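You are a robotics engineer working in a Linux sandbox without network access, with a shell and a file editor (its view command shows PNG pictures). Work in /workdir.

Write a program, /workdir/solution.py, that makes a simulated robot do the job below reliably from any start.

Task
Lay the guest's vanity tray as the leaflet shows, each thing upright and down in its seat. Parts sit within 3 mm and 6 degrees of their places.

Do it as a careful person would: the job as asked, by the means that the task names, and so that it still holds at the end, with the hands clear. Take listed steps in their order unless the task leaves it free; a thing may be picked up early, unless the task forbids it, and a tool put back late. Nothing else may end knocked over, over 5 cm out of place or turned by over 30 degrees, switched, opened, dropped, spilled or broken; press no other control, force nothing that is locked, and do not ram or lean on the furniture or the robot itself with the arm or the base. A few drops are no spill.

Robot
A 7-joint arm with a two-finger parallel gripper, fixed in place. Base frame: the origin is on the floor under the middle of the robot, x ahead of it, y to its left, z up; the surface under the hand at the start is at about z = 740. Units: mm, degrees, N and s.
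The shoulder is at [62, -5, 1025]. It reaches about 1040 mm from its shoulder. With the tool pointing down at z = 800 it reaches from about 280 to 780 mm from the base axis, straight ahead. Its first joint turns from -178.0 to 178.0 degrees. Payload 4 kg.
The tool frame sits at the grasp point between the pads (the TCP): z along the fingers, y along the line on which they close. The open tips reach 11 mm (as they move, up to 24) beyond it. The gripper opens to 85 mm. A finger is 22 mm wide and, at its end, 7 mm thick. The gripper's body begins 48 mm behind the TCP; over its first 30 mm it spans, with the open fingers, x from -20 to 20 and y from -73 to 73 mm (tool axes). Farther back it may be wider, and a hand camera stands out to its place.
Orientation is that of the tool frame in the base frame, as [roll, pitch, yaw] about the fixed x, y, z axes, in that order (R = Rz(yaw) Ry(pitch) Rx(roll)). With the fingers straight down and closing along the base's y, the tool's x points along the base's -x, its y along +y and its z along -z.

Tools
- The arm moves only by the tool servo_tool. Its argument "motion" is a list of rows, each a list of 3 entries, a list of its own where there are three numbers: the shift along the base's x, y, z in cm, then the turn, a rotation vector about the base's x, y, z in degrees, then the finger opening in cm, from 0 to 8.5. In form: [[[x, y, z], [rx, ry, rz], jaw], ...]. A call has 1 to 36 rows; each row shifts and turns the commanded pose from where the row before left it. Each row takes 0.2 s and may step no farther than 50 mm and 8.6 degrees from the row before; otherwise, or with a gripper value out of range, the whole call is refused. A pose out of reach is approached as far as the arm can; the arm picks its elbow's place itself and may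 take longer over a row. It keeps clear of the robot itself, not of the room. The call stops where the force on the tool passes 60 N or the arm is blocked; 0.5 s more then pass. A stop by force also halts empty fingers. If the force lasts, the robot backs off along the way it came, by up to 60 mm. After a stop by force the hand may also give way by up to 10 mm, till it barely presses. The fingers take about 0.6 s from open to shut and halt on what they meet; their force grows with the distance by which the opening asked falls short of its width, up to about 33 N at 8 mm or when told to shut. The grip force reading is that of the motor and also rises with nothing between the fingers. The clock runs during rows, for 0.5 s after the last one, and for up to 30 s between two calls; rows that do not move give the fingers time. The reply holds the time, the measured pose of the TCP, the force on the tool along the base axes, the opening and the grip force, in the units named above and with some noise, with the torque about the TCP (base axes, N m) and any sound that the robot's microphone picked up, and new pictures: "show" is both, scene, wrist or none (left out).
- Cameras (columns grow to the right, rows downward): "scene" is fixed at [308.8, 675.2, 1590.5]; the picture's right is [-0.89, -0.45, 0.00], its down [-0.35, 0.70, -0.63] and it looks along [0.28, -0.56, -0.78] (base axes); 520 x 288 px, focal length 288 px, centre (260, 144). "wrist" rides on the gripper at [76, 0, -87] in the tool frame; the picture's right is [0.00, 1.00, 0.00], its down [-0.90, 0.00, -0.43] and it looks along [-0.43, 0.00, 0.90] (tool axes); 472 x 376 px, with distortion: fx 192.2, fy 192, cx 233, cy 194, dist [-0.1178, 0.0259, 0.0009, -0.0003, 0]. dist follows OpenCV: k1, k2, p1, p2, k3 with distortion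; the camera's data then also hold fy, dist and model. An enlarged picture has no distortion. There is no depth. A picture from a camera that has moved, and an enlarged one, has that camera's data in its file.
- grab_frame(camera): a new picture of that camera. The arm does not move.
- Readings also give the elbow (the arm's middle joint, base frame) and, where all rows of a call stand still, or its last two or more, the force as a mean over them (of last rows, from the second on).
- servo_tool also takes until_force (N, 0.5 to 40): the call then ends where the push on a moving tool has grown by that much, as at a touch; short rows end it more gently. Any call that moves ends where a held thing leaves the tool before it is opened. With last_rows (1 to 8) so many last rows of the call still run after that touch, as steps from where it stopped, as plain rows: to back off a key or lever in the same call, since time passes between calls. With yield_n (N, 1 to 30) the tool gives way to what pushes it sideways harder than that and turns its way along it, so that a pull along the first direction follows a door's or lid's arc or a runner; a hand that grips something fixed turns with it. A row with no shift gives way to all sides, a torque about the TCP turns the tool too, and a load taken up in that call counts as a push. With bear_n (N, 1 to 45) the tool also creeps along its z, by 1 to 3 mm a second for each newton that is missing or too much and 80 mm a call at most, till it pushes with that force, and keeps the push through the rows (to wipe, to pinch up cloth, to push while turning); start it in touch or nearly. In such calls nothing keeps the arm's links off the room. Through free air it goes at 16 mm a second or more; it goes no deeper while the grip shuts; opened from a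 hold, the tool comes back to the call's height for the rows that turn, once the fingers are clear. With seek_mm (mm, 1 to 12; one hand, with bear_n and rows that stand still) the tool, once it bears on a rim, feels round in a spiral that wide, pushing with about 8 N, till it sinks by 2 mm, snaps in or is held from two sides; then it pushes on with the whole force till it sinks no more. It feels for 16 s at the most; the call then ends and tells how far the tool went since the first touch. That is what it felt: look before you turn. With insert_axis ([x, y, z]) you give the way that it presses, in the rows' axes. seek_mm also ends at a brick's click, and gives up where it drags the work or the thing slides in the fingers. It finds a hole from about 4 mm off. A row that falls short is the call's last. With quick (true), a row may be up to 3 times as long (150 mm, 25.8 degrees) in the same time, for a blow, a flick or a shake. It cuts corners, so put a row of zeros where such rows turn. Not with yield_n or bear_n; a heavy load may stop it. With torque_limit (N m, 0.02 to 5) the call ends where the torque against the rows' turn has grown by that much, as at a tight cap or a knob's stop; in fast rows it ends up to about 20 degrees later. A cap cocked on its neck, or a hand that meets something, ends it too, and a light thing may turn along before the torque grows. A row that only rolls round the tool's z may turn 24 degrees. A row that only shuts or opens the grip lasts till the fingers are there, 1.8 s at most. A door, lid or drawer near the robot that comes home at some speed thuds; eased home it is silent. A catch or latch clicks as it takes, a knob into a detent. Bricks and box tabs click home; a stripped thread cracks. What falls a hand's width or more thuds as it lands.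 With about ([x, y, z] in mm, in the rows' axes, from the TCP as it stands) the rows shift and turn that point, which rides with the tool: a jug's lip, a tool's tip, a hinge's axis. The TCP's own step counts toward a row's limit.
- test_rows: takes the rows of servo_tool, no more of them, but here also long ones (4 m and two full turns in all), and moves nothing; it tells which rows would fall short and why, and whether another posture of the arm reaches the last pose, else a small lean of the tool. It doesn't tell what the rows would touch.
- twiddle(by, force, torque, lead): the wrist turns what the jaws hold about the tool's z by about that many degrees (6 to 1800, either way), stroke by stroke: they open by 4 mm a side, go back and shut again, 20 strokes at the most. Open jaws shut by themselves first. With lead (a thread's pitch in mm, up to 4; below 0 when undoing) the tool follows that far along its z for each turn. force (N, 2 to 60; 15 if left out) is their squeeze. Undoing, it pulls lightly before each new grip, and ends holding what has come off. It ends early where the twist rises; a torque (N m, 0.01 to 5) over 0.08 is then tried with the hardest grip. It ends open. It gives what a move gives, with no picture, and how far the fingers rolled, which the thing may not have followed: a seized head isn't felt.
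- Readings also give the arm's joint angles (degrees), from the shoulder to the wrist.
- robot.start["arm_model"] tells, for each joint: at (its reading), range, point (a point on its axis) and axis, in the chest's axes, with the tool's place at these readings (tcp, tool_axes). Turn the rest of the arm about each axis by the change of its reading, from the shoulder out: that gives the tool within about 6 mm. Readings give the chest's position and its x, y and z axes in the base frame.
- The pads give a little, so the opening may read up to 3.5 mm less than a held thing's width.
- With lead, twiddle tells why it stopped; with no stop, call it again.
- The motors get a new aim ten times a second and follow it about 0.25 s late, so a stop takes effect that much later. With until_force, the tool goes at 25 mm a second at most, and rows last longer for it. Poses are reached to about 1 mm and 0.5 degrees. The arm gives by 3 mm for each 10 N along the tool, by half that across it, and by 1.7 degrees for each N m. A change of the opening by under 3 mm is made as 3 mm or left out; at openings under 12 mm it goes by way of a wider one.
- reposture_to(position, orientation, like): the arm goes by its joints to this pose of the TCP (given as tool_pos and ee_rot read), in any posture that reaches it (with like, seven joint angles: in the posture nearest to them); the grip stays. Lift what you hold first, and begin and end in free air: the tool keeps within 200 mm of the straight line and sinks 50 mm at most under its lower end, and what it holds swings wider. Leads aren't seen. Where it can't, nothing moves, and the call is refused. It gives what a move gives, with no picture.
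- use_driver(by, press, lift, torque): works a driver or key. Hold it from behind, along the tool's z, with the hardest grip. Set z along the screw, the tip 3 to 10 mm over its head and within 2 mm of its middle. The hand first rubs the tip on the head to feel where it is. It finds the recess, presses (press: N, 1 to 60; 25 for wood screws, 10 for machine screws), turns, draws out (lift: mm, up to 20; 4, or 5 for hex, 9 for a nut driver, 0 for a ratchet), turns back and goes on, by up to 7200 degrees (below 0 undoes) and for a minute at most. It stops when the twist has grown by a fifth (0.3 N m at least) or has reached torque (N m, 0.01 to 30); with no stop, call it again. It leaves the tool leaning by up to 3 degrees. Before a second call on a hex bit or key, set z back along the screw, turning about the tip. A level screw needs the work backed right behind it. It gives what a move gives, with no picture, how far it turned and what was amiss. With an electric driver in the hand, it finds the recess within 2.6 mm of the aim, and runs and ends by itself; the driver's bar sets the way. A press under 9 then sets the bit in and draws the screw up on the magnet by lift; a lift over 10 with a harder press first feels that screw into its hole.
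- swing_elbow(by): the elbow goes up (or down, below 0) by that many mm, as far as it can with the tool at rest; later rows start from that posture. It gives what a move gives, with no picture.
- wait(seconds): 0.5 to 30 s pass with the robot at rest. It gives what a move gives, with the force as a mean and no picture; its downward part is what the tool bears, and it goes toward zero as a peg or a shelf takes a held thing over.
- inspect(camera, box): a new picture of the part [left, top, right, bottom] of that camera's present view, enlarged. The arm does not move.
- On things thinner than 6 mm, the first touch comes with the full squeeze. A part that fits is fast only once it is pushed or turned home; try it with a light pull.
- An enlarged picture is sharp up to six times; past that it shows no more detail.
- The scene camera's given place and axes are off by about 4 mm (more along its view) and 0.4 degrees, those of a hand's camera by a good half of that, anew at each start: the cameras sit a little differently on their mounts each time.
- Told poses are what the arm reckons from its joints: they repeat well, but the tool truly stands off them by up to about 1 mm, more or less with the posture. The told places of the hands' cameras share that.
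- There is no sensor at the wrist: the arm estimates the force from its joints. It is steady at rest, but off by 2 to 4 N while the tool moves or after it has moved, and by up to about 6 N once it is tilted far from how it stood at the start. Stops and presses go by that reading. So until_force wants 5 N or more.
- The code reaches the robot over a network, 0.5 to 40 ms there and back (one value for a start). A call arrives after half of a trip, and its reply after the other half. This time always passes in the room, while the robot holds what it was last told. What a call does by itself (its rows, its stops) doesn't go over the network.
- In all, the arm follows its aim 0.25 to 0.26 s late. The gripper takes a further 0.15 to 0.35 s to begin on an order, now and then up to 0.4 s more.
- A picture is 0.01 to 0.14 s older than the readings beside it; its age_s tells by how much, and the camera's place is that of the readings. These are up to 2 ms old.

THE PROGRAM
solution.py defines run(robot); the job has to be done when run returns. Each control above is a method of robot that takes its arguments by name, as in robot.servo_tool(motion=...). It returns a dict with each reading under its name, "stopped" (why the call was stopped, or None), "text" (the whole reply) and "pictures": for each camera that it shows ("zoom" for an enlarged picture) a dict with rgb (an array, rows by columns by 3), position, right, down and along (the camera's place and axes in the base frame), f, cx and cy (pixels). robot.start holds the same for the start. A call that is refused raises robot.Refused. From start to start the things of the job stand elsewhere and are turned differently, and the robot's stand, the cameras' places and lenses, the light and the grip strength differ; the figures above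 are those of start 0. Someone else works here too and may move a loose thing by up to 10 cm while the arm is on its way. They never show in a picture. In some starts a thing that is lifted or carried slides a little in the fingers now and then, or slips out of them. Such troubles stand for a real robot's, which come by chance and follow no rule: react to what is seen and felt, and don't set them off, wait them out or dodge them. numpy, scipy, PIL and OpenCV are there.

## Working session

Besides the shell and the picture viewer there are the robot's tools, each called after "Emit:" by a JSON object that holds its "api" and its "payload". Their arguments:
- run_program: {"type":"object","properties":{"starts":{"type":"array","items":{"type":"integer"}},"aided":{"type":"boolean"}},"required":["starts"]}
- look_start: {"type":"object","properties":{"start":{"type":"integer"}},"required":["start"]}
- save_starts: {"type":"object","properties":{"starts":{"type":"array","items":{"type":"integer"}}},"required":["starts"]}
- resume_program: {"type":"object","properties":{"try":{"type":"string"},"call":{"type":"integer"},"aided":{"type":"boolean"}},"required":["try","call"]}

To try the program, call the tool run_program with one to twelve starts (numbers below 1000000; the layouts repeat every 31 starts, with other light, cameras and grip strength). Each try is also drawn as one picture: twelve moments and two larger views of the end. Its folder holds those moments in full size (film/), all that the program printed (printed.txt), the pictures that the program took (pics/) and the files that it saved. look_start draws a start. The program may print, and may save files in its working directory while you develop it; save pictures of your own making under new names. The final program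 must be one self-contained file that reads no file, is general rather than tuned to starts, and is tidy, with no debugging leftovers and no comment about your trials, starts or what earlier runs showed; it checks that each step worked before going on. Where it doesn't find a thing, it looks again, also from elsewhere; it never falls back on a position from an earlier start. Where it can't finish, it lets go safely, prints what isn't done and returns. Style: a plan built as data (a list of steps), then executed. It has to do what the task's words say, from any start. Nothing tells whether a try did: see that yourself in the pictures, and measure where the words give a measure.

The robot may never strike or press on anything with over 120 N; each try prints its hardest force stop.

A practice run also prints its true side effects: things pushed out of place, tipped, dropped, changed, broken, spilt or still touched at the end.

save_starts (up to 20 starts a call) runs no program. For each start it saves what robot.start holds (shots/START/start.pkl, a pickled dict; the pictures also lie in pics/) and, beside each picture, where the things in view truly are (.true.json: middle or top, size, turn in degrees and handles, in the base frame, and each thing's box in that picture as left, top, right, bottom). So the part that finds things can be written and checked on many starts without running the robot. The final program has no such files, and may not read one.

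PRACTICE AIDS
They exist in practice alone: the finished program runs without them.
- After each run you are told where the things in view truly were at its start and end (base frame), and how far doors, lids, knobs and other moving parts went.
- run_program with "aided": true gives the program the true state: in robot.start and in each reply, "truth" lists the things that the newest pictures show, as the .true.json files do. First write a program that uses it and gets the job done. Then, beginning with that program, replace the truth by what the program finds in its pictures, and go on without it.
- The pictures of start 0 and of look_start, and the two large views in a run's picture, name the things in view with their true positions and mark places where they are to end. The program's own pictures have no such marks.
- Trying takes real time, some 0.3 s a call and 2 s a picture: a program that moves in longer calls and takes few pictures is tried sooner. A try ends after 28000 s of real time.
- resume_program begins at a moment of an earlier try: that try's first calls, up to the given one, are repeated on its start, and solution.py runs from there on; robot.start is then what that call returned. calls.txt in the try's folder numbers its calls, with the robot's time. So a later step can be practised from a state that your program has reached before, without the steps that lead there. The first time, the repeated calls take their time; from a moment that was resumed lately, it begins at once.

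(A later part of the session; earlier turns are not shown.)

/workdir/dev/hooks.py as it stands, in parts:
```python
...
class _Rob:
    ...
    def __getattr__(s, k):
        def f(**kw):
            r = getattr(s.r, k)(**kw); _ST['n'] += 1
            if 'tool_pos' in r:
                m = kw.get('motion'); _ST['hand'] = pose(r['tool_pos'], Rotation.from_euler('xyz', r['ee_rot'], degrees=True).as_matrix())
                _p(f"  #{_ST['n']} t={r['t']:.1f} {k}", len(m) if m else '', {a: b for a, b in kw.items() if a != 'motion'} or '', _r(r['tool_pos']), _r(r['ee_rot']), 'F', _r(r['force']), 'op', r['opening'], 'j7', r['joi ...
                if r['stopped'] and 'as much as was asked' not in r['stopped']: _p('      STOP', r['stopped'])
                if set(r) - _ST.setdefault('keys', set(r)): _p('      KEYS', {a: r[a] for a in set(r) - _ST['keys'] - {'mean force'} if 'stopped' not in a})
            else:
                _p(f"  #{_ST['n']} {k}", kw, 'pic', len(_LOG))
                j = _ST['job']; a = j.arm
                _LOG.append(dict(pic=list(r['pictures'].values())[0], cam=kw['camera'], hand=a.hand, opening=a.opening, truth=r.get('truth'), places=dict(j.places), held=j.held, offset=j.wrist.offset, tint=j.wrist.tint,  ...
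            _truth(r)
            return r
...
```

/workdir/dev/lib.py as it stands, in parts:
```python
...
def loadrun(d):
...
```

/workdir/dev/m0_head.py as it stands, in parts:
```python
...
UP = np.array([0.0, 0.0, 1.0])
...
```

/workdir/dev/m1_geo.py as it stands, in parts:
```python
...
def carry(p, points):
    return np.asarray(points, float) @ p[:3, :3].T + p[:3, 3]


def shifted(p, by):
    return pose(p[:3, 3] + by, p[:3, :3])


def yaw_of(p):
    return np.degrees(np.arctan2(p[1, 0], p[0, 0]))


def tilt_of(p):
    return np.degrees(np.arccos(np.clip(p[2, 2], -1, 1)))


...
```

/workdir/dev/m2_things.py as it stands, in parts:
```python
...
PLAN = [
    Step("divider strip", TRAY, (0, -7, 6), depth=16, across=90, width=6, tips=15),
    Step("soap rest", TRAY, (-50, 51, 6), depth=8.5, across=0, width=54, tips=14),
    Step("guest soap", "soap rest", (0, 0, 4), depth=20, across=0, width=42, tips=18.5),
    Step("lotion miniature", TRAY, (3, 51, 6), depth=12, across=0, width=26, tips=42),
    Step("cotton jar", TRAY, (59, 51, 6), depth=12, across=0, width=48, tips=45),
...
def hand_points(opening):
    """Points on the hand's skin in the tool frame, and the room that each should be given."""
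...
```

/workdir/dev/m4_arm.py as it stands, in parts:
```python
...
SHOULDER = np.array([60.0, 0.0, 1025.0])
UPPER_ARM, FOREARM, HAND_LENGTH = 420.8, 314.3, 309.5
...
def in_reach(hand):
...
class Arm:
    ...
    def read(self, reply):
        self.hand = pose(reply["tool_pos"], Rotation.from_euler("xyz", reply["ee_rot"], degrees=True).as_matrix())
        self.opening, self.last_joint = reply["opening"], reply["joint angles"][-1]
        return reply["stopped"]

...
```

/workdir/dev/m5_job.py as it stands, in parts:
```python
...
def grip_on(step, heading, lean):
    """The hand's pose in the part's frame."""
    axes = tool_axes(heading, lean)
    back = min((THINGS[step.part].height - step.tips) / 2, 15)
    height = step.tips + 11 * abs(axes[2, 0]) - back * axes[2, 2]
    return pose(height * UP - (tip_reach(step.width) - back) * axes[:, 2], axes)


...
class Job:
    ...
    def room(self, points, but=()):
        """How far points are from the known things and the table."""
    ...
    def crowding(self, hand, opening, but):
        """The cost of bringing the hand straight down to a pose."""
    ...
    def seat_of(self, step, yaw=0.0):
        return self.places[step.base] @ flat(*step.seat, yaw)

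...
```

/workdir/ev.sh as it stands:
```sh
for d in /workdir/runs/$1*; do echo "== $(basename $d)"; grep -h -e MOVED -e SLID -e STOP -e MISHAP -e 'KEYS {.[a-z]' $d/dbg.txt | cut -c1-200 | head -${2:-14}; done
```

Emit:
{"api": "run_program", "payload": {"starts": [1,9,10,11,12,13,14,15], "aided": true}}

```text
start 1: the program ran to its end; ended at 259 s after 175 calls; force stops 0; side effects: none; picture: runs/010_start1/film.png
truly, at the start (base frame, mm): vanity tray middle [609.0, 213.0, 751.0], turned -89.0 degrees; divider strip middle [555.0, 433.0, 762.0], turned 170.0 degrees; soap rest middle [512.0, 532.0, 756.0], turned -100.0 degrees; guest soap middle [630.0, 511.0, 760.0], turned -100.0 degrees; lotion miniature middle [594.0, -27.0, 785.0], turned -79.0 degrees; cotton jar middle [696.0, -102.0, 780.0], turned -79.0 degrees; jar stopper middle [607.0, -120.0, 759.0], turned -79.0 degrees; pumice stone middle [528.0, -77.0, 758.0], turned -79.0 degrees; rinsing cup middle [677.0, -10.0, 786.0], turned -79.0 degrees; soap parts tray middle [565.0, 487.0, 748.0], turned -100.0 degrees
truly, at the end (base frame, mm): vanity tray middle [610.0, 214.0, 751.0], turned -89.0 degrees; divider strip middle [603.0, 213.0, 764.0], turned -89.0 degrees; soap rest middle [661.0, 265.0, 758.0], turned -89.0 degrees; guest soap middle [659.0, 263.0, 766.0], turned -88.0 degrees; lotion miniature middle [661.0, 212.0, 787.0], turned -153.0 degrees; cotton jar middle [661.0, 155.0, 782.0], turned 24.0 degrees; jar stopper middle [661.0, 155.0, 829.0], turned -48.0 degrees; pumice stone middle [554.0, 171.0, 760.0], turned 91.0 degrees; rinsing cup middle [554.0, 264.0, 788.0], turned -48.0 degrees; soap parts tray middle [565.0, 487.0, 748.0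], turned -100.0 degrees; jar parts tray middle [613.0, -71.0, 746.0], turned -79.0 degrees; vanity tray leaflet middle [957.0, 241.0, 873.0], turned -84.0 degrees
MISHAP the soap rest is gone from its place

start 9: the program ran to its end; ended at 244 s after 161 calls; force stops 0; side effects: none; picture: runs/010_start9/film.png
truly, at the start (base frame, mm): vanity tray middle [608.0, 221.0, 751.0], turned -99.0 degrees; divider strip middle [578.0, 463.0, 762.0], turned -174.0 degrees; soap rest middle [509.0, 547.0, 756.0], turned -84.0 degrees; guest soap middle [629.0, 559.0, 760.0], turned -84.0 degrees; lotion miniature middle [611.0, -5.0, 785.0], turned -106.0 degrees; cotton jar middle [668.0, -118.0, 780.0], turned -106.0 degrees; jar stopper middle [581.0, -94.0, 759.0], turned -106.0 degrees; pumice stone middle [529.0, -21.0, 758.0], turned -106.0 degrees; rinsing cup middle [693.0, -28.0, 786.0], turned -106.0 degrees; soap parts tray middle [573.0, 518.0, 748.0], turned -84.0 degrees
truly, at the end (base frame, mm): vanity tray middle [608.0, 221.0, 751.0], turned -99.0 degrees; divider strip middle [601.0, 222.0, 764.0], turned -99.0 degrees; soap rest middle [665.0, 263.0, 758.0], turned -99.0 degrees; guest soap middle [627.0, 560.0, 760.0], turned -82.0 degrees; lotion miniature middle [658.0, 211.0, 787.0], turned -84.0 degrees; cotton jar middle [650.0, 155.0, 782.0], turned -54.0 degrees; jar stopper middle [650.0, 155.0, 827.0], turned -79.0 degrees; pumice stone middle [546.0, 187.0, 760.0], turned -99.0 degrees; rinsing cup middle [560.0, 279.0, 788.0], turned -69.0 degrees; soap parts tray middle [573.0, 518.0, 748.0], turned -84.0 degrees; vanity tray leaflet middle [914.0, 252.0, 873.0], turned -96.0 degrees; jar parts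 tray middle [608.0, -53.0, 746.0], turned -106.0 degrees
MISHAP the arm was stopped: stopped in row 6: the held thing left the tool; the commanded pose is now the measured one

start 10: the program ran to its end; ended at 247 s after 164 calls; force stops 0; side effects: none; picture: runs/010_start10/film.png
truly, at the start (base frame, mm): vanity tray middle [610.0, 130.0, 751.0], turned -92.0 degrees; divider strip middle [568.0, 333.0, 762.0], turned 171.0 degrees; soap rest middle [524.0, 432.0, 756.0], turned -99.0 degrees; guest soap middle [642.0, 412.0, 760.0], turned -99.0 degrees; lotion miniature middle [585.0, -92.0, 785.0], turned -99.0 degrees; cotton jar middle [654.0, -198.0, 780.0], turned -99.0 degrees; jar stopper middle [566.0, -184.0, 759.0], turned -99.0 degrees; pumice stone middle [505.0, -116.0, 758.0], turned -99.0 degrees; rinsing cup middle [669.0, -105.0, 786.0], turned -99.0 degrees; jar parts tray middle [588.0, -140.0, 746.0], turned -99.0 degrees
truly, at the end (base frame, mm): vanity tray middle [611.0, 130.0, 751.0], turned -92.0 degrees; divider strip middle [603.0, 129.0, 764.0], turned -93.0 degrees; soap rest middle [664.0, 177.0, 758.0], turned -92.0 degrees; guest soap middle [667.0, 177.0, 766.0], turned -92.0 degrees; lotion miniature middle [662.0, 124.0, 787.0], turned -71.0 degrees; cotton jar middle [659.0, 68.0, 782.0], turned -11.0 degrees; jar stopper middle [659.0, 68.0, 825.0], turned -71.0 degrees; pumice stone middle [553.0, 89.0, 760.0], turned 87.0 degrees; rinsing cup middle [558.0, 182.0, 788.0], turned -72.0 degrees; soap parts tray middle [577.0, 387.0, 748.0], turned -100.0 degrees; jar parts tray middle [588.0, -140.0, 746.0], turned -99.0 degrees; vanity tray leaflet middle [951.0, 152.0, 873.0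], turned -93.0 degrees

start 11: the program ran to its end; ended at 267 s after 184 calls; force stops 0; side effects: none; picture: runs/010_start11/film.png
truly, at the start (base frame, mm): vanity tray middle [662.0, 14.0, 751.0], turned -94.0 degrees; divider strip middle [679.0, 263.0, 762.0], turned -154.0 degrees; soap rest middle [586.0, 318.0, 756.0], turned -64.0 degrees; guest soap middle [694.0, 370.0, 760.0], turned -64.0 degrees; lotion miniature middle [626.0, -179.0, 785.0], turned -88.0 degrees; cotton jar middle [715.0, -269.0, 780.0], turned -88.0 degrees; jar stopper middle [625.0, -273.0, 759.0], turned -88.0 degrees; pumice stone middle [553.0, -219.0, 758.0], turned -88.0 degrees; rinsing cup middle [711.0, -175.0, 786.0], turned -88.0 degrees; soap parts tray middle [655.0, 313.0, 748.0], turned -64.0 degrees
truly, at the end (base frame, mm): vanity tray middle [667.0, 13.0, 751.0], turned -94.0 degrees; divider strip middle [660.0, 13.0, 764.0], turned -94.0 degrees; soap rest middle [722.0, 59.0, 758.0], turned -94.0 degrees; guest soap middle [722.0, 60.0, 766.0], turned -94.0 degrees; lotion miniature middle [718.0, 7.0, 787.0], turned -76.0 degrees; cotton jar middle [714.0, -49.0, 782.0], turned -17.0 degrees; jar stopper middle [714.0, -49.0, 829.0], turned -61.0 degrees; pumice stone middle [608.0, -25.0, 760.0], turned 86.0 degrees; rinsing cup middle [615.0, 67.0, 788.0], turned -62.0 degrees; soap parts tray middle [655.0, 313.0, 748.0], turned -64.0 degrees; jar parts tray middle [638.0, -226.0, 746.0], turned -88.0 degrees; vanity tray leaflet middle [988.0, 41.0, 873.0], turned -97.0 degrees
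MISHAP the jar stopper is not down in its seat

start 12: the program ran to its end; ended at 257 s after 174 calls; force stops 0; side effects: none; picture: runs/010_start12/film.png
truly, at the start (base frame, mm): vanity tray middle [543.0, 135.0, 751.0], turned -88.0 degrees; divider strip middle [498.0, 335.0, 762.0], turned -169.0 degrees; soap rest middle [422.0, 411.0, 756.0], turned -79.0 degrees; guest soap middle [540.0, 435.0, 760.0], turned -79.0 degrees; lotion miniature middle [541.0, -86.0, 785.0], turned -86.0 degrees; cotton jar middle [633.0, -174.0, 780.0], turned -86.0 degrees; jar stopper middle [543.0, -180.0, 759.0], turned -86.0 degrees; pumice stone middle [469.0, -128.0, 758.0], turned -86.0 degrees; rinsing cup middle [626.0, -80.0, 786.0], turned -86.0 degrees; soap parts tray middle [488.0, 388.0, 748.0], turned -79.0 degrees
truly, at the end (base frame, mm): vanity tray middle [544.0, 135.0, 751.0], turned -88.0 degrees; divider strip middle [537.0, 135.0, 764.0], turned -88.0 degrees; soap rest middle [593.0, 187.0, 758.0], turned -88.0 degrees; guest soap middle [602.0, 189.0, 777.0], turned -89.0 degrees; lotion miniature middle [594.0, 134.0, 787.0], turned -54.0 degrees; cotton jar middle [596.0, 78.0, 782.0], turned -5.0 degrees; jar stopper middle [597.0, 78.0, 826.0], turned -69.0 degrees; pumice stone middle [488.0, 91.0, 760.0], turned 91.0 degrees; rinsing cup middle [487.0, 184.0, 788.0], turned -54.0 degrees; soap parts tray middle [488.0, 388.0, 748.0], turned -79.0 degrees; jar parts tray middle [555.0, -132.0, 746.0], turned -86.0 degrees; vanity tray leaflet middle [885.0, 191.0, 873.0], turned -73.0 degrees
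MISHAP the guest soap does not go into its seat

start 13: the program ran to its end; ended at 251 s after 164 calls; force stops 0; side effects: none; picture: runs/010_start13/film.png
truly, at the start (base frame, mm): vanity tray middle [718.0, 125.0, 751.0], turned -89.0 degrees; divider strip middle [640.0, 317.0, 762.0], turned -176.0 degrees; soap rest middle [573.0, 402.0, 756.0], turned -86.0 degrees; guest soap middle [693.0, 412.0, 760.0], turned -86.0 degrees; lotion miniature middle [698.0, -87.0, 785.0], turned -75.0 degrees; cotton jar middle [804.0, -156.0, 780.0], turned -75.0 degrees; jar stopper middle [717.0, -179.0, 759.0], turned -75.0 degrees; pumice stone middle [635.0, -143.0, 758.0], turned -75.0 degrees; rinsing cup middle [780.0, -65.0, 786.0], turned -75.0 degrees; jar parts tray middle [720.0, -130.0, 746.0], turned -75.0 degrees
truly, at the end (base frame, mm): vanity tray middle [719.0, 124.0, 751.0], turned -88.0 degrees; divider strip middle [712.0, 123.0, 764.0], turned -88.0 degrees; soap rest middle [766.0, 176.0, 762.0], turned -89.0 degrees; guest soap middle [767.0, 175.0, 770.0], turned -91.0 degrees; lotion miniature middle [771.0, 123.0, 787.0], turned -43.0 degrees; cotton jar middle [772.0, 67.0, 782.0], turned 2.0 degrees; jar stopper middle [772.0, 67.0, 825.0], turned -59.0 degrees; pumice stone middle [665.0, 80.0, 760.0], turned 92.0 degrees; rinsing cup middle [662.0, 173.0, 788.0], turned -58.0 degrees; soap parts tray middle [636.0, 372.0, 748.0], turned -86.0 degrees; jar parts tray middle [720.0, -130.0, 746.0], turned -75.0 degrees; vanity tray leaflet middle [1060.0, 77.0, 873.0], turned -70.0 degrees
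MISHAP the guest soap is not down in its seat
MISHAP the pumice stone is not down in its seat

start 14: the program ran to its end; ended at 259 s after 167 calls; force stops 0; side effects: none; picture: runs/010_start14/film.png
truly, at the start (base frame, mm): vanity tray middle [587.0, 120.0, 751.0], turned -94.0 degrees; divider strip middle [551.0, 305.0, 762.0], turned 179.0 degrees; soap rest middle [493.0, 395.0, 756.0], turned -91.0 degrees; guest soap middle [613.0, 394.0, 760.0], turned -91.0 degrees; lotion miniature middle [610.0, -104.0, 785.0], turned -80.0 degrees; cotton jar middle [709.0, -183.0, 780.0], turned -80.0 degrees; jar stopper middle [621.0, -198.0, 759.0], turned -80.0 degrees; pumice stone middle [542.0, -153.0, 758.0], turned -80.0 degrees; rinsing cup middle [694.0, -90.0, 786.0], turned -80.0 degrees; soap parts tray middle [552.0, 360.0, 748.0], turned -91.0 degrees
truly, at the end (base frame, mm): vanity tray middle [587.0, 120.0, 751.0], turned -94.0 degrees; divider strip middle [580.0, 121.0, 764.0], turned -94.0 degrees; soap rest middle [642.0, 166.0, 758.0], turned -94.0 degrees; guest soap middle [642.0, 167.0, 766.0], turned -94.0 degrees; lotion miniature middle [639.0, 114.0, 787.0], turned -54.0 degrees; cotton jar middle [635.0, 59.0, 782.0], turned -4.0 degrees; jar stopper middle [635.0, 59.0, 830.0], turned -55.0 degrees; pumice stone middle [529.0, 81.0, 760.0], turned 86.0 degrees; rinsing cup middle [535.0, 173.0, 788.0], turned -39.0 degrees; soap parts tray middle [552.0, 360.0, 748.0], turned -91.0 degrees; jar parts tray middle [627.0, -149.0, 746.0], turned -80.0 degrees; vanity tray leaflet middle [937.0, 23.0, 873.0], turned -81.0 degrees
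MISHAP the jar stopper does not go into its seat

start 15: the program ran to its end; ended at 221 s after 151 calls; force stops 0; side effects: none; picture: runs/010_start15/film.png
truly, at the start (base frame, mm): vanity tray middle [695.0, 97.0, 751.0], turned -74.0 degrees; divider strip middle [645.0, 339.0, 762.0], turned 161.0 degrees; soap rest middle [618.0, 444.0, 756.0], turned -109.0 degrees; guest soap middle [731.0, 405.0, 760.0], turned -109.0 degrees; lotion miniature middle [690.0, -137.0, 785.0], turned -81.0 degrees; cotton jar middle [789.0, -217.0, 780.0], turned -81.0 degrees; jar stopper middle [700.0, -231.0, 759.0], turned -81.0 degrees; pumice stone middle [622.0, -186.0, 758.0], turned -81.0 degrees; rinsing cup middle [774.0, -124.0, 786.0], turned -81.0 degrees
truly, at the end (base frame, mm): vanity tray middle [695.0, 97.0, 751.0], turned -74.0 degrees; divider strip middle [689.0, 94.0, 764.0], turned 106.0 degrees; soap rest middle [731.0, 158.0, 758.0], turned -74.0 degrees; guest soap middle [731.0, 405.0, 760.0], turned -109.0 degrees; lotion miniature middle [746.0, 108.0, 787.0], turned -50.0 degrees; cotton jar middle [761.0, 54.0, 782.0], turned -94.0 degrees; jar stopper middle [761.0, 54.0, 825.0], turned -65.0 degrees; pumice stone middle [653.0, 41.0, 760.0], turned -74.0 degrees; rinsing cup middle [628.0, 128.0, 788.0], turned -50.0 degrees; soap parts tray middle [663.0, 391.0, 748.0], turned -109.0 degrees; jar parts tray middle [707.0, -182.0, 746.0], turned -81.0 degrees; vanity tray leaflet middle [1057.0, -8.0, 873.0], turned -94.0 degrees
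MISHAP there is no room to take the guest soap
```

```bash
cd /workdir; bash ev.sh 010 10; grep -n -B14 -A12 "left the tool" runs/010_start9/dbg.txt | cut -c1-220 | head -50
```

```text
== 010_start1
MISHAP put the soap rest is gone from its place
      MOVED guest soap [659.0, 263.0, 766.0] yaw -88.0 tilt 0 [750.0, 782.0] was [661.0, 264.0, 790.0]
      MOVED cotton jar [679.0, -77.0, 780.0] yaw -80.0 tilt 0 [744.0, 816.0] was [696.0, -102.0, 780.0]
== 010_start10
      MOVED jar stopper [659.0, 68.0, 825.0] yaw -71.0 tilt 0 [810.0, 840.0] was [659.0, 68.0, 826.0]
== 010_start11
      KEYS {'stopped in row 8': "the force on the tool changed by as much as was asked; the commanded pose now lies on the row's line, as far along as the tool got"}
      MOVED vanity tray [665.0, 14.0, 751.0] yaw -94.0 tilt 0 [740.0, 762.0] was [663.0, 14.0, 751.0]
      KEYS {'stopped in row 8': "the force on the tool changed by as much as was asked; the commanded pose now lies on the row's line, as far along as the tool got"}
      MOVED divider strip [660.0, 13.0, 764.0] yaw -94.0 tilt 0 [746.0, 782.0] was [658.0, 13.0, 764.0]
      KEYS {'stopped in row 7': "the force on the tool changed by as much as was asked; the commanded pose now lies on the row's line, as far along as the tool got"}
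      KEYS {'stopped in row 8': "the force on the tool changed by as much as was asked; the commanded pose now lies on the row's line, as far along as the tool got"}
MISHAP lay the jar stopper is not down in its seat
      KEYS {'stopped in row 8': "the force on the tool changed by as much as was asked; the commanded pose now lies on the row's line, as far along as the tool got"}
== 010_start12
      KEYS {'stopped in row 6': "the force on the tool changed by as much as was asked; the commanded pose now lies on the row's line, as far along as the tool got"}
      KEYS {'stopped in row 7': "the force on the tool changed by as much as was asked; the commanded pose now lies on the row's line, as far along as the tool got"}
      KEYS {'stopped in row 12': "the force on the tool changed by as much as was asked; the commanded pose now lies on the row's line, as far along as the tool got"}
      SLID guest soap [0.6, 0.5, -2.0] tilt 8 was 1
MISHAP put the guest soap does not go into its seat
      MOVED guest soap [602.0, 189.0, 777.0] yaw -89.0 tilt 20 [750.0, 804.0] was [606.0, 188.0, 783.0]
      MOVED lotion miniature [594.0, 134.0, 787.0] yaw -54.0 tilt 0 [746.0, 828.0] was [595.0, 134.0, 787.0]
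      KEYS {'stopped in row 8': "the force on the tool changed by as much as was asked; the commanded pose now lies on the row's line, as far along as the tool got"}
== 010_start13
      MOVED guest soap [768.0, 179.0, 767.0] yaw -88.0 tilt 0 [751.0, 783.0] was [768.0, 176.0, 767.0]
      MOVED soap rest [769.0, 177.0, 788.0] yaw -88.0 tilt 0 [776.0, 800.0] was [769.0, 177.0, 759.0]
      MOVED guest soap [769.0, 179.0, 796.0] yaw -88.0 tilt 0 [780.0, 812.0] was [768.0, 179.0, 767.0]
      MOVED soap rest [766.0, 176.0, 762.0] yaw -89.0 tilt 6 [746.0, 778.0] was [769.0, 177.0, 788.0]
      MOVED guest soap [767.0, 175.0, 770.0] yaw -91.0 tilt 6 [750.0, 789.0] was [769.0, 179.0, 796.0]
MISHAP lay the guest soap is not down in its seat
      KEYS {'stopped in row 8': "the force on the tool changed by as much as was asked; the commanded pose now lies on the row's line, as far along as the tool got"}
MISHAP lay the pumice stone is not down in its seat
== 010_start14
      MOVED guest soap [641.0, 167.0, 766.0] yaw -94.0 tilt 0 [750.0, 782.0] was [642.0, 167.0, 768.0]
MISHAP put the jar stopper does not go into its seat
      SLID pumice stone [-0.5, -0.3, 7.8] tilt 1 was 0
      KEYS {'stopped in row 8': "the force on the tool changed by as much as was asked; the commanded pose now lies on the row's line, as far along as the tool got"}
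== 010_start15
MISHAP choose_grasp there is no room to take the guest soap
      KEYS {'stopped in row 9': "the force on the tool changed by as much as was asked; the commanded pose now lies on the row's line, as far along as the tool got"}
== 010_start9
      KEYS {'stopped in row 9': "the force on the tool changed by as much as was asked; the commanded pose now lies on the row's line, as far along as the tool got"}
      STOP stopped in row 6: the held thing left the tool; the commanded pose is now the measured one
      KEYS {'stopped in row 6': 'the held thing left the tool; the commanded pose is now the measured one'}
MISHAP put the arm was stopped: stopped in row 6: the held thing left the tool; the commanded pose is now the measured one
      MOVED jar stopper [616.0, -45.0, 759.0] yaw -103.0 tilt 0 [744.0, 774.0] was [581.0, -94.0, 759.0]
      MOVED jar stopper [621.0, -39.0, 759.0] yaw -101.0 tilt 0 [744.0, 774.0] was [616.0, -45.0, 759.0]
      KEYS {'stopped in row 9': "the force on the tool changed by as much as was asked; the commanded pose now lies on the row's line, as far along as the tool got"}
      SLID rinsing cup [-0.9, 0.5, 6.8] tilt 0 was 0
130-take guest soap
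131-choose_grasp guest soap
132-   -> lean 30 opening 66
133-  #50 t=88.0 servo_tool 13  [623.1, 563.1, 905.1] [179.9, -30.2, 5.8] F [1.1, -0.5, -0.1] op 66.3 j7 -41.5  
134-  #51 inspect {'camera': 'wrist', 'box': [147, 154, 317, 289]} pic 18
135-      fit guest soap [5.0, 5.0, 0.2, 0.0, 0.0, 5.0] q=1.00 [628.7, 558.4, 741.9] yaw 95.8 tilt 0.0 moved [-1.6, -5.5, 0.4] [0.0, 0.0, 0.0]
136-      fit guest soap [3.0, 3.0, 0.2, 0.0, 0.0, 3.0] q=1.00 [628.9, 558.5, 743.9] yaw 95.8 tilt 0.0 moved [0.1, 0.1, -0.1] [0.0, 0.0, -0.1]
137-  #52 t=89.6 servo_tool 4  [620.6, 557.9, 808.0] [-179.9, -30.2, 5.9] F [0.1, -1.5, -0.8] op 66.3 j7 -42.8  
138-  #53 inspect {'camera': 'wrist', 'box': [125, 143, 341, 315]} pic 19
139-      fit guest soap [5.0, 5.0, 0.2, 0.0, 0.0, 5.0] q=1.00 [628.8, 558.7, 743.9] yaw 95.9 tilt 0.0 moved [-0.1, 0.2, 0.0] [0.0, 0.0, 0.1]
140-  #54 t=91.7 servo_tool 7 {'until_force': 8} [621.1, 557.7, 787.4] [180.0, -30.1, 5.9] F [2.2, -2.9, -0.5] op 66.3 j7 -42.5  
141-  #55 t=92.8 servo_tool 1  [621.0, 557.7, 787.6] [180.0, -30.1, 5.8] F [1.8, -2.6, 0.0] op 42.2 j7 -42.5  
142-      KEYS {}
143-put guest soap
144:  #56 t=94.5 servo_tool 7  [621.3, 557.5, 841.9] [-179.9, -30.2, 5.9] F [0.0, -2.2, 0.1] op 32.3 j7 -41.6 stopped in row 6: the held thing left the tool; the commanded pose is now t 
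145:      STOP stopped in row 6: the held thing left the tool; the commanded pose is now the measured one
146:      KEYS {'stopped in row 6': 'the held thing left the tool; the commanded pose is now the measured one'}
147-      TRUTH guest soap [627.0, 560.0, 760.0] yaw -82.0 tilt 0 [744.0, 776.0] was [629.0, 558.0, 760.0]
148:MISHAP put the arm was stopped: stopped in row 6: the held thing left the tool; the commanded pose is now the measured one
149-let_go guest soap
150-  #57 t=95.6 servo_tool 1  [621.3, 557.5, 842.0] [-179.9, -30.1, 5.8] F [0.0, -2.2, -0.2] op 50.3 j7 -41.6  
151-      KEYS {}
152-  #58 t=96.9 servo_tool 4  [621.5, 558.1, 870.6] [-179.9, -30.2, 5.8] F [1.2, -2.1, -1.1] op 50.3 j7 -41.3  
153-  #59 t=98.1 servo_tool 1  [621.5, 558.0, 870.4] [-179.9, -30.2, 5.8] F [1.2, -2.0, -0.9] op 85.3 j7 -41.3  
154-      KEYS {}
155-  #60 t=99.2 servo_tool 3  [621.2, 557.1, 905.2] [-179.9, -30.2, 5.8] F [0.2, -1.4, -1.6] op 85.3 j7 -40.8  
156-lay lotion miniature
157-take lotion miniature
158-choose_grasp lotion miniature
159-   -> lean 0 opening 50
160-  #61 t=104.2 servo_tool 16  [612.6, -1.5, 904.5] [-179.8, 0.0, 0.0] F [-1.2, -1.2, -1.3] op 50.3 j7 13.9  
```

```bash
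cd /workdir; sed -i "s/for a in set(r) - _ST\['keys'\] - {'mean force'} if 'stopped' not in a})/for a in set(r) - _ST['keys'] - {'mean force'} if 'stopped' not in a})/" dev/hooks.py; python3 - <<'E'
import re
s=open('/workdir/dev/hooks.py').read()
a=s.index("                if set(r) - _ST.setdefault('keys'"); b=s.index('\n',a)
s=s[:a]+s[b+1:]
open('/workdir/dev/hooks.py','w').write(s)
E
cat > ev.sh <<'E'
for d in /workdir/runs/$1*; do echo "== $(basename $d)"; grep -h -e MOVED -e SLID -e STOP -e MISHAP -e NOTE $d/dbg.txt | cut -c1-150 | head -${2:-14}; done
E
cat > seg.sh <<'E'
# seg.sh run "start pattern" nlines
grep -v KEYS /workdir/runs/$1/dbg.txt | grep -m${4:-1} -A$3 "$2" | cut -c1-190
E
bash seg.sh 010_start13 "^put guest soap" 32;  bash seg.sh 010_start12 "^put guest soap" 50
```

```text
put guest soap
  #56 t=92.9 servo_tool 7  [689.5, 411.0, 848.5] [-179.9, -14.8, 4.3] F [-0.8, 1.7, 0.3] op 42.0 j7 -30.4  
      TRUTH guest soap [693.0, 411.0, 821.0] yaw -86.0 tilt 0 [805.0, 837.0] was [693.0, 412.0, 760.0]
  #57 t=95.6 servo_tool 11  [763.5, 176.4, 848.7] [-179.7, -14.5, 1.9] F [-1.9, 1.2, -1.4] op 42.0 j7 -11.2  
      TRUTH guest soap [767.0, 176.0, 821.0] yaw -88.0 tilt 0 [805.0, 838.0] was [693.0, 411.0, 821.0]
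  #58 inspect {'camera': 'wrist', 'box': [98, 119, 367, 333]} pic 20
      fit guest soap [1.5, 0.6, 1.5, 0.5, 1.5, 0.5] q=0.86 [767.8, 176.1, 805.6] yaw 91.7 tilt 0.1 moved [0.5, -0.7, 0.4] [-0.4, 0.1, -0.3]
      fit guest soap [5.0, 1.0, 7.0, 1.0, 10.0, 1.0] q=0.85 [767.9, 176.1, 805.6] yaw 91.6 tilt 0.2 moved [0.6, -0.7, 0.4] [-0.5, -0.0, -0.4]
      fit soap rest [2.0, 2.0, 0.2, 0.0, 0.0, 2.0] q=0.97 [768.3, 175.8, 746.5] yaw 92.0 tilt 0.3 moved [0.6, -0.6, -0.0] [-0.0, 0.0, 0.1]
  #59 t=97.1 servo_tool 4  [764.5, 176.6, 817.5] [-179.8, -14.4, 1.9] F [-0.1, 1.0, 0.0] op 42.0 j7 -11.2  
      TRUTH guest soap [768.0, 176.0, 790.0] yaw -88.0 tilt 0 [774.0, 807.0] was [767.0, 176.0, 821.0]
  #60 inspect {'camera': 'wrist', 'box': [99, 118, 369, 333]} pic 21
      fit guest soap [1.5, 0.6, 1.5, 0.5, 1.5, 0.5] q=1.00 [768.2, 176.3, 774.4] yaw 91.9 tilt 1.5 moved [-0.6, 0.1, -0.0] [1.4, -0.0, 0.3]
      fit guest soap [5.0, 1.0, 7.0, 1.0, 10.0, 1.0] q=1.00 [768.1, 176.2, 774.4] yaw 92.0 tilt 2.3 moved [-0.7, 0.0, 0.0] [2.2, 0.0, 0.4]
      fit soap rest [2.0, 2.0, 0.2, 0.0, 0.0, 2.0] q=0.83 [768.1, 176.1, 746.4] yaw 92.0 tilt 0.3 moved [-0.2, 0.3, -0.1] [0.0, -0.0, -0.0]
  #61 t=100.4 servo_tool 13 {'until_force': 8} [764.0, 176.5, 794.0] [180.0, -15.5, 2.0] F [-0.1, 1.2, 3.2] op 42.0 j7 -11.6  
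      TRUTH guest soap [768.0, 176.0, 767.0] yaw -88.0 tilt 1 [750.0, 783.0] was [768.0, 176.0, 790.0]
let_go guest soap
  #62 t=103.3 servo_tool 1  [763.6, 176.8, 791.7] [179.8, -15.5, 2.0] F [-2.0, 0.6, 0.1] op 53.9 j7 -11.7  
      MOVED guest soap [768.0, 179.0, 767.0] yaw -88.0 tilt 0 [751.0, 783.0] was [768.0, 176.0, 767.0]
  #63 t=105.4 servo_tool 4  [763.8, 176.9, 820.5] [-180.0, -15.5, 1.9] F [0.2, 0.6, -1.3] op 53.9 j7 -11.7  
      MOVED soap rest [769.0, 177.0, 788.0] yaw -88.0 tilt 0 [776.0, 800.0] was [769.0, 177.0, 759.0]
      MOVED guest soap [769.0, 179.0, 796.0] yaw -88.0 tilt 0 [780.0, 812.0] was [768.0, 179.0, 767.0]
  #64 t=107.1 servo_tool 6  [763.6, 176.4, 904.6] [179.9, -15.5, 1.9] F [-1.5, 0.0, -0.5] op 85.3 j7 -11.6  
      MOVED soap rest [766.0, 176.0, 762.0] yaw -89.0 tilt 6 [746.0, 778.0] was [769.0, 177.0, 788.0]
      MOVED guest soap [767.0, 175.0, 770.0] yaw -91.0 tilt 6 [750.0, 789.0] was [769.0, 179.0, 796.0]
  #65 inspect {'camera': 'wrist', 'box': [145, 125, 321, 265]} pic 22
  #66 t=110.1 servo_tool 12  [763.3, 176.2, 903.5] [-180.0, -15.7, 71.9] F [-0.3, 0.8, -0.4] op 85.3 j7 61.4  
  #67 inspect {'camera': 'wrist', 'box': [152, 131, 322, 266]} pic 23
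seated [<<run_path>.Picture object at 0x7f11b8b3b930>, <<run_path>.Picture object at 0x7f11ce503c50>] guest soap
      fit soap rest [1.5, 1.5, 0.2, 0.0, 0.0, 1.5] q=0.79 [766.8, 175.6, 746.2] yaw 90.4 tilt 0.3 moved [-1.3, -0.4, -0.2] [0.0, -0.0, -1.6]
      fit guest soap [2.0, 2.0, 3.0, 2.0, 2.0, 2.0] q=0.95 [767.0, 173.6, 754.8] yaw 89.3 tilt 4.4 moved [0.2, -2.0, 4.5] [3.7, 1.6, -1.1]
   -> seated False
put guest soap
  #57 t=94.6 servo_tool 6  [538.7, 434.0, 838.1] [-179.8, 0.0, 11.8] F [0.4, -0.1, -1.8] op 42.0 j7 -29.2  
      TRUTH guest soap [540.0, 434.0, 813.0] yaw -78.0 tilt 0 [797.0, 829.0] was [540.0, 434.0, 760.0]
  #58 t=97.5 servo_tool 12  [592.7, 185.5, 838.0] [-179.9, -0.1, 2.1] F [0.1, 1.1, -1.2] op 42.0 j7 -15.0  
      TRUTH guest soap [594.0, 185.0, 813.0] yaw -88.0 tilt 0 [797.0, 829.0] was [540.0, 434.0, 813.0]
  #59 inspect {'camera': 'wrist', 'box': [100, 115, 366, 327]} pic 20
      fit guest soap [1.5, 0.6, 1.5, 0.5, 1.5, 0.5] q=0.93 [593.0, 184.9, 797.1] yaw 92.2 tilt 0.6 moved [0.4, -0.8, 0.4] [-0.3, 0.3, 0.2]
      fit guest soap [5.0, 1.0, 7.0, 1.0, 10.0, 1.0] q=0.93 [593.1, 184.8, 797.1] yaw 92.4 tilt 0.8 moved [0.5, -0.9, 0.5] [-0.5, 0.4, 0.4]
      fit soap rest [2.0, 2.0, 0.2, 0.0, 0.0, 2.0] q=0.87 [592.2, 186.7, 746.3] yaw 92.1 tilt 0.2 moved [-0.2, 0.1, -0.0] [0.0, 0.0, 0.1]
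  #60 t=98.9 servo_tool 3  [592.1, 186.9, 814.9] [-179.5, 0.6, 2.2] F [-0.6, -0.7, -1.7] op 42.0 j7 -14.5  
      TRUTH guest soap [593.0, 187.0, 790.0] yaw -88.0 tilt 1 [774.0, 806.0] was [594.0, 185.0, 813.0]
  #61 inspect {'camera': 'wrist', 'box': [101, 115, 367, 327]} pic 21
      fit guest soap [1.5, 0.6, 1.5, 0.5, 1.5, 0.5] q=0.97 [591.9, 186.9, 774.2] yaw 92.2 tilt 0.2 moved [0.0, 0.3, 0.2] [-0.3, -0.1, -0.1]
      fit guest soap [5.0, 1.0, 7.0, 1.0, 10.0, 1.0] q=0.97 [592.0, 186.9, 774.2] yaw 92.2 tilt 0.3 moved [0.0, 0.3, 0.2] [-0.4, -0.3, -0.1]
      fit soap rest [2.0, 2.0, 0.2, 0.0, 0.0, 2.0] q=0.77 [595.3, 187.1, 746.4] yaw 91.7 tilt 0.2 moved [3.1, 0.4, 0.1] [-0.0, -0.0, -0.4]
  #62 t=99.8 servo_tool 1  [595.2, 187.3, 815.2] [-179.5, 0.5, 1.6] F [-0.7, 0.0, -1.3] op 42.0 j7 -14.9  
      TRUTH guest soap [596.0, 187.0, 790.0] yaw -89.0 tilt 1 [774.0, 807.0] was [593.0, 187.0, 790.0]
  #63 inspect {'camera': 'wrist', 'box': [100, 115, 366, 327]} pic 22
      fit guest soap [1.5, 0.6, 1.5, 0.5, 1.5, 0.5] q=0.98 [595.2, 187.1, 774.4] yaw 91.7 tilt 0.3 moved [0.1, -0.1, -0.1] [0.1, -0.2, 0.0]
      fit guest soap [5.0, 1.0, 7.0, 1.0, 10.0, 1.0] q=0.98 [595.2, 187.2, 774.4] yaw 91.7 tilt 0.5 moved [0.1, -0.1, -0.1] [0.1, -0.3, 0.0]
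      fit soap rest [2.0, 2.0, 0.2, 0.0, 0.0, 2.0] q=0.76 [598.4, 187.2, 746.4] yaw 91.8 tilt 0.2 moved [3.1, 0.1, -0.1] [0.0, 0.0, 0.1]
  #64 t=100.7 servo_tool 1  [598.0, 187.1, 814.1] [-179.5, 0.6, 1.7] F [-1.0, 0.6, -2.1] op 42.0 j7 -14.8  
      TRUTH guest soap [599.0, 187.0, 789.0] yaw -89.0 tilt 1 [773.0, 806.0] was [596.0, 187.0, 790.0]
  #65 inspect {'camera': 'wrist', 'box': [100, 115, 367, 327]} pic 23
      fit guest soap [1.5, 0.6, 1.5, 0.5, 1.5, 0.5] q=0.98 [597.9, 187.2, 773.4] yaw 91.7 tilt 0.5 moved [-0.0, 0.3, 0.1] [0.2, -0.1, -0.1]
      fit guest soap [5.0, 1.0, 7.0, 1.0, 10.0, 1.0] q=0.97 [597.9, 187.2, 773.4] yaw 91.7 tilt 0.6 moved [-0.0, 0.3, 0.1] [0.4, -0.1, -0.1]
      fit soap rest [2.0, 2.0, 0.2, 0.0, 0.0, 2.0] q=0.76 [599.0, 187.0, 746.3] yaw 92.0 tilt 0.2 moved [0.5, -0.2, -0.1] [0.0, 0.0, 0.2]
  #66 t=102.6 servo_tool 13 {'until_force': 8} [598.8, 187.0, 811.2] [-179.7, 0.1, 1.5] F [0.1, -0.1, 0.1] op 42.0 j7 -15.1 stopped in row 6: the force on the tool changed by as much as was 
      TRUTH guest soap [600.0, 187.0, 786.0] yaw -89.0 tilt 0 [770.0, 802.0] was [599.0, 187.0, 789.0]
  #67 t=103.7 servo_tool 3  [598.7, 187.5, 814.6] [-179.8, 0.7, 2.6] F [-0.9, 0.4, -1.6] op 42.0 j7 -14.2  
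      TRUTH guest soap [599.0, 188.0, 790.0] yaw -88.0 tilt 1 [773.0, 806.0] was [600.0, 187.0, 786.0]
  #68 inspect {'camera': 'wrist', 'box': [100, 115, 367, 327]} pic 24
      fit guest soap [1.5, 0.6, 1.5, 0.5, 1.5, 0.5] q=0.98 [598.2, 187.2, 774.3] yaw 92.6 tilt 0.2 moved [-0.3, -0.2, 0.3] [-0.2, -0.0, -0.0]
      fit guest soap [5.0, 1.0, 7.0, 1.0, 10.0, 1.0] q=0.97 [598.3, 187.2, 774.3] yaw 92.6 tilt 0.2 moved [-0.2, -0.2, 0.4] [-0.3, -0.1, -0.0]
      fit soap rest [2.0, 2.0, 0.2, 0.0, 0.0, 2.0] q=0.76 [603.1, 187.3, 746.3] yaw 91.9 tilt 0.2 moved [4.1, 0.3, 0.0] [-0.0, -0.0, -0.1]
  #69 t=105.1 servo_tool 3  [603.5, 187.9, 814.0] [-179.8, 1.2, 2.0] F [0.4, -0.8, -2.1] op 42.0 j7 -14.5  
      TRUTH guest soap [604.0, 188.0, 789.0] yaw -88.0 tilt 1 [772.0, 806.0] was [599.0, 188.0, 790.0]
  #70 inspect {'camera': 'wrist', 'box': [100, 115, 367, 328]} pic 25
      fit guest soap [1.5, 0.6, 1.5, 0.5, 1.5, 0.5] q=0.96 [603.2, 188.0, 773.3] yaw 92.1 tilt 0.8 moved [0.5, 0.5, -0.4] [0.1, -0.1, 0.1]
      fit guest soap [5.0, 1.0, 7.0, 1.0, 10.0, 1.0] q=0.97 [603.1, 188.0, 773.2] yaw 92.1 tilt 0.9 moved [0.4, 0.5, -0.4] [0.2, -0.2, 0.1]
      fit soap rest [2.0, 2.0, 0.2, 0.0, 0.0, 2.0] q=0.80 [603.8, 187.8, 746.3] yaw 91.7 tilt 0.2 moved [0.7, 0.5, -0.1] [-0.0, -0.0, -0.2]
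  #71 t=107.2 servo_tool 13 {'until_force': 12} [604.2, 187.9, 811.1] [-179.9, 0.5, 1.9] F [-0.7, 0.1, 0.0] op 42.0 j7 -14.8 stopped in row 7: the force on the tool changed by as much as was
      TRUTH guest soap [605.0, 188.0, 786.0] yaw -88.0 tilt 0 [770.0, 802.0] was [604.0, 188.0, 789.0]
  #72 t=108.3 servo_tool 3  [603.4, 188.0, 814.9] [-179.9, 1.0, 1.9] F [-0.8, 0.4, -1.4] op 42.0 j7 -14.7  
      TRUTH guest soap [604.0, 188.0, 790.0] yaw -88.0 tilt 1 [773.0, 806.0] was [605.0, 188.0, 786.0]
  #73 inspect {'camera': 'wrist', 'box': [99, 114, 366, 327]} pic 26
      fit guest soap [1.5, 0.6, 1.5, 0.5, 1.5, 0.5] q=0.93 [602.7, 187.8, 773.8] yaw 92.0 tilt 0.9 moved [-0.5, -0.3, -0.3] [0.4, 0.1, 0.0]
      fit guest soap [5.0, 1.0, 7.0, 1.0, 10.0, 1.0] q=0.94 [602.7, 187.8, 773.7] yaw 92.0 tilt 1.2 moved [-0.5, -0.3, -0.4] [0.6, 0.0, -0.0]
      fit soap rest [2.0, 2.0, 0.2, 0.0, 0.0, 2.0] q=0.79 [603.6, 187.6, 746.2] yaw 91.6 tilt 0.2 moved [-0.2, -0.2, -0.1] [-0.0, -0.0, -0.1]
  #74 t=111.3 servo_tool 13 {'until_force': 20} [604.5, 188.4, 805.9] [-179.8, 0.3, 1.4] F [-0.2, 0.4, -0.8] op 42.0 j7 -15.2 stopped in row 12: the force on the tool changed by as much as w
      TRUTH guest soap [606.0, 188.0, 783.0] yaw -89.0 tilt 8 [762.0, 803.0] was [604.0, 188.0, 790.0]
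```

```bash
cd /workdir; for s in 1 9 10 11 13 14 15; do echo "== $s"; grep -v KEYS runs/010_start$s/dbg.txt | awk '/^put jar stopper/{f=1} /^let_go jar stopper/{f=0} f' | grep -A1 until_force | grep -v '^--' | sed 's/stopped in row.*//' | cut -c1-150; done; grep -v KEYS runs/010_start9/dbg.txt | awk '/^take jar stopper/{f=1} /^put jar stopper/{f=0} f' | cut -c1-170;  grep -v KEYS runs/010_start9/dbg.txt | grep -B8 "MOVED jar stopper .616" | cut -c1-170
```

```text
== 1
  #120 t=184.9 servo_tool 8 {'until_force': 8} [660.8, 156.4, 854.1] [179.7, -1.6, 15.1] F [-1.1, 1.5, 7.0] op 15.5 j7 7.9  
      TRUTH jar stopper [662.0, 156.0, 829.0] yaw -49.0 tilt 2 [813.0, 845.0] was [660.0, 156.0, 838.0]
  #124 t=189.5 servo_tool 8 {'until_force': 12} [660.2, 155.5, 854.3] [179.7, -1.8, 15.6] F [-1.1, 1.1, 8.1] op 15.5 j7 8.4  
      TRUTH jar stopper [661.0, 156.0, 829.0] yaw -48.0 tilt 2 [812.0, 845.0] was [661.0, 156.0, 838.0]
  #128 t=194.3 servo_tool 8 {'until_force': 20} [659.8, 155.1, 854.0] [179.7, -1.6, 15.6] F [-1.6, 1.2, 9.3] op 15.5 j7 8.3  
      TRUTH jar stopper [661.0, 155.0, 829.0] yaw -48.0 tilt 2 [812.0, 845.0] was [660.0, 155.0, 838.0]
== 9
  #114 t=178.8 servo_tool 8 {'until_force': 8} [650.3, 155.2, 853.4] [179.8, -1.1, 22.0] F [-0.5, -0.6, 4.2] op 16.0 j7 16.7  
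      TRUTH jar stopper [650.0, 155.0, 827.0] yaw -79.0 tilt 1 [812.0, 843.0] was [649.0, 155.0, 837.0]
== 10
  #120 t=184.5 servo_tool 8 {'until_force': 8} [658.1, 67.6, 851.3] [179.9, -2.2, 12.5] F [-1.0, -1.4, 4.2] op 16.0 j7 -9.1  
      TRUTH jar stopper [659.0, 68.0, 826.0] yaw -72.0 tilt 2 [810.0, 842.0] was [658.0, 68.0, 839.0]
== 11
  #137 t=201.2 servo_tool 8 {'until_force': 8} [712.5, -49.2, 854.7] [179.9, -1.1, -3.7] F [0.1, 2.5, 3.1] op 16.0 j7 -0.6 
      TRUTH jar stopper [714.0, -50.0, 830.0] yaw -61.0 tilt 1 [815.0, 846.0] was [713.0, -50.0, 838.0]
  #140 t=204.7 servo_tool 8 {'until_force': 12} [713.1, -48.7, 853.4] [179.9, -1.3, -3.7] F [-1.4, 0.8, 6.5] op 16.0 j7 -0.6  
      TRUTH jar stopper [714.0, -49.0, 829.0] yaw -62.0 tilt 1 [813.0, 845.0] was [714.0, -49.0, 839.0]
== 13
  #118 t=184.2 servo_tool 8 {'until_force': 8} [768.5, 66.5, 852.4] [-179.8, -13.5, 1.1] F [-0.4, 2.5, 4.9] op 15.9 j7 -1.4  
      TRUTH jar stopper [772.0, 67.0, 825.0] yaw -59.0 tilt 1 [810.0, 841.0] was [771.0, 66.0, 838.0]
== 14
  #116 t=185.8 servo_tool 8 {'until_force': 8} [633.7, 58.7, 853.9] [179.5, -2.0, 11.0] F [-1.9, 1.2, 6.4] op 16.0 j7 13.1  
      TRUTH jar stopper [636.0, 59.0, 830.0] yaw -55.0 tilt 2 [813.0, 846.0] was [635.0, 59.0, 838.0]
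  #120 t=190.4 servo_tool 8 {'until_force': 12} [633.8, 59.3, 854.2] [179.2, -1.3, 11.0] F [-0.6, 0.3, 6.6] op 16.0 j7 12.6  
      TRUTH jar stopper [636.0, 59.0, 830.0] yaw -55.0 tilt 3 [813.0, 847.0] was [634.0, 60.0, 839.0]
  #124 t=195.1 servo_tool 8 {'until_force': 20} [635.0, 59.8, 854.3] [179.6, -0.4, 10.9] F [-3.9, -0.1, 7.7] op 16.0 j7 12.5  
      TRUTH jar stopper [636.0, 60.0, 830.0] yaw -55.0 tilt 2 [814.0, 846.0] was [635.0, 58.0, 839.0]
== 15
  #107 t=159.3 servo_tool 8 {'until_force': 8} [757.3, 54.4, 850.2] [180.0, -9.5, 1.0] F [0.0, 1.4, 4.8] op 16.0 j7 -22.2  
      TRUTH jar stopper [761.0, 54.0, 825.0] yaw -65.0 tilt 0 [810.0, 840.0] was [760.0, 54.0, 837.0]
take jar stopper
choose_grasp jar stopper
   -> lean 0 opening 40
  #97 t=158.5 servo_tool 9  [582.2, -92.2, 904.8] [-179.8, -0.1, -15.0] F [1.6, -1.9, -1.0] op 40.5 j7 10.1  
  #98 inspect {'camera': 'wrist', 'box': [148, 99, 318, 234]} pic 32
      fit jar stopper [5.0, 5.0, 0.2, 0.0, 0.0, 0.0] q=0.85 [582.1, -94.3, 745.6] yaw 0.0 tilt 0.0 moved [-0.4, -2.5, -0.2] [0.0, 0.0, 0.0]
      fit jar stopper [3.0, 3.0, 0.2, 0.0, 0.0, 0.0] q=0.86 [581.6, -94.2, 744.0] yaw 0.0 tilt 0.0 moved [-0.5, 0.1, -0.0] [0.0, 0.0, 0.0]
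  #99 t=160.1 servo_tool 4  [581.3, -94.5, 805.2] [-179.9, -0.1, -15.1] F [1.6, -2.0, -0.1] op 40.5 j7 14.2  
      MOVED jar stopper [616.0, -45.0, 759.0] yaw -103.0 tilt 0 [744.0, 774.0] was [581.0, -94.0, 759.0]
  #100 inspect {'camera': 'wrist', 'box': [147, 134, 317, 269]} pic 33
      fit jar stopper [5.0, 5.0, 0.2, 0.0, 0.0, 0.0] q=0.07 [578.7, -89.1, 744.0] yaw 0.0 tilt 0.0 moved [-2.9, 5.1, -0.0] [0.0, 0.0, 0.0]
  #101 inspect {'camera': 'wrist', 'box': [63, 40, 403, 310]} pic 34
      MOVED jar stopper [621.0, -39.0, 759.0] yaw -101.0 tilt 0 [744.0, 774.0] was [616.0, -45.0, 759.0]
      spot jar stopper 1.76 [621.2, -39.2, 744.3] yaw 0.0 tilt 0.0
choose_grasp jar stopper
   -> lean 0 opening 40
  #102 t=163.6 servo_tool 6  [581.8, -94.5, 905.4] [-179.9, -0.2, -15.1] F [-1.5, -0.9, -1.1] op 40.5 j7 10.4  
  #103 t=165.0 servo_tool 4  [621.2, -38.4, 904.7] [179.7, 0.1, -0.1] F [-0.9, -2.2, -1.5] op 40.5 j7 15.8  
  #104 inspect {'camera': 'wrist', 'box': [148, 98, 318, 234]} pic 35
      fit jar stopper [5.0, 5.0, 0.2, 0.0, 0.0, 0.0] q=0.97 [621.0, -38.9, 744.3] yaw 0.0 tilt 0.0 moved [-0.3, 0.3, 0.0] [0.0, 0.0, 0.0]
  #105 t=166.5 servo_tool 4  [621.5, -39.0, 806.3] [179.8, 0.1, -0.2] F [0.5, -1.8, 0.5] op 40.5 j7 18.6  
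  #106 inspect {'camera': 'wrist', 'box': [147, 134, 317, 270]} pic 36
      fit jar stopper [5.0, 5.0, 0.2, 0.0, 0.0, 0.0] q=0.73 [621.3, -39.1, 744.3] yaw 0.0 tilt 0.0 moved [0.3, -0.2, -0.0] [0.0, 0.0, 0.0]
  #107 t=168.7 servo_tool 7 {'until_force': 8} [621.3, -38.7, 784.9] [179.9, -0.1, 0.2] F [-1.4, -2.7, -2.7] op 40.5 j7 19.5  
  #108 t=170.0 servo_tool 1  [621.3, -38.8, 784.9] [179.9, -0.1, 0.2] F [-1.4, -2.7, -2.6] op 16.0 j7 19.5  
take jar stopper
choose_grasp jar stopper
   -> lean 0 opening 40
  #97 t=158.5 servo_tool 9  [582.2, -92.2, 904.8] [-179.8, -0.1, -15.0] F [1.6, -1.9, -1.0] op 40.5 j7 10.1  
  #98 inspect {'camera': 'wrist', 'box': [148, 99, 318, 234]} pic 32
      fit jar stopper [5.0, 5.0, 0.2, 0.0, 0.0, 0.0] q=0.85 [582.1, -94.3, 745.6] yaw 0.0 tilt 0.0 moved [-0.4, -2.5, -0.2] [0.0, 0.0, 0.0]
      fit jar stopper [3.0, 3.0, 0.2, 0.0, 0.0, 0.0] q=0.86 [581.6, -94.2, 744.0] yaw 0.0 tilt 0.0 moved [-0.5, 0.1, -0.0] [0.0, 0.0, 0.0]
  #99 t=160.1 servo_tool 4  [581.3, -94.5, 805.2] [-179.9, -0.1, -15.1] F [1.6, -2.0, -0.1] op 40.5 j7 14.2  
      MOVED jar stopper [616.0, -45.0, 759.0] yaw -103.0 tilt 0 [744.0, 774.0] was [581.0, -94.0, 759.0]
```

```bash
cd /workdir/dev; cat > t_room.py <<'E'
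from lib import *
import sys
L=loadrun(sys.argv[1]); v=L[int(sys.argv[2])]
j=Job.__new__(Job); j.places=dict(v['places']); step=[s for s in PLAN if s.part==sys.argv[3]][0]
for n,p in j.places.items(): print(n,np.round(p[:3,3]),round(yaw_of(p)),round(tilt_of(p)))
place=j.places[step.part]
for lean in (10,15,20,25,30,35,40,45):
  for h in (step.across-90,step.across+90):
    g=grip_on(step,h,lean); hand=place@g
    pts,m=hand_points(66); P=carry(hand,pts); gaps=[(j.room(P+r*UP,[step.part])-m) for r in (0,15,35,60)]
    w=hand[:3,3]-HAND_LENGTH*hand[:3,2]-SHOULDER
    print(lean,h,in_reach(hand),in_reach(shifted(hand,(905-hand[2,3])*UP)),round(np.linalg.norm(w)),np.round([g.min() for g in gaps]),round(j.crowding(j.seat_of(step)@g,50,[step.part,step.base]),1))
E
python3 t_room.py 010_start15 17 "guest soap"
```

```text
leaflet [971.   3. 748.] -94 30
lotion miniature [ 693. -140.  745.] 0 0
jar stopper [ 703. -231.  745.] 0 0
rinsing cup [ 778. -123.  745.] 0 0
guest soap [737. 411. 741.] 71 0
pumice stone [ 624. -188.  745.] 100 0
vanity tray [694.  97. 740.] -74 0
cotton jar [ 794. -218.  743.] 0 0
divider strip [688.  95. 746.] 106 0
soap rest [729. 159. 746.] 106 0
10 -90 False False 760 [19. 34. 54. 79.] 0.0
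10 90 False False 831 [19. 34. 54. 79.] inf
15 -90 False False 744 [19. 34. 54. 79.] 0.0
15 90 False False 849 [19. 34. 54. 79.] inf
20 -90 False False 728 [19. 34. 54. 79.] 0.0
20 90 False False 868 [19. 34. 54. 79.] inf
25 -90 False False 714 [19. 34. 54. 79.] 0.0
25 90 False False 886 [19. 34. 54. 79.] inf
30 -90 True False 701 [19. 34. 54. 79.] 0.0
30 90 False False 904 [19. 34. 54. 79.] inf
35 -90 True True 689 [18. 33. 53. 78.] 0.0
35 90 False False 921 [18. 33. 53. 78.] inf
40 -90 True True 679 [18. 33. 53. 78.] 0.0
40 90 False False 938 [18. 33. 53. 78.] inf
45 -90 True True 671 [18. 33. 53. 78.] 0.0
45 90 False False 954 [18. 33. 53. 78.] inf
```

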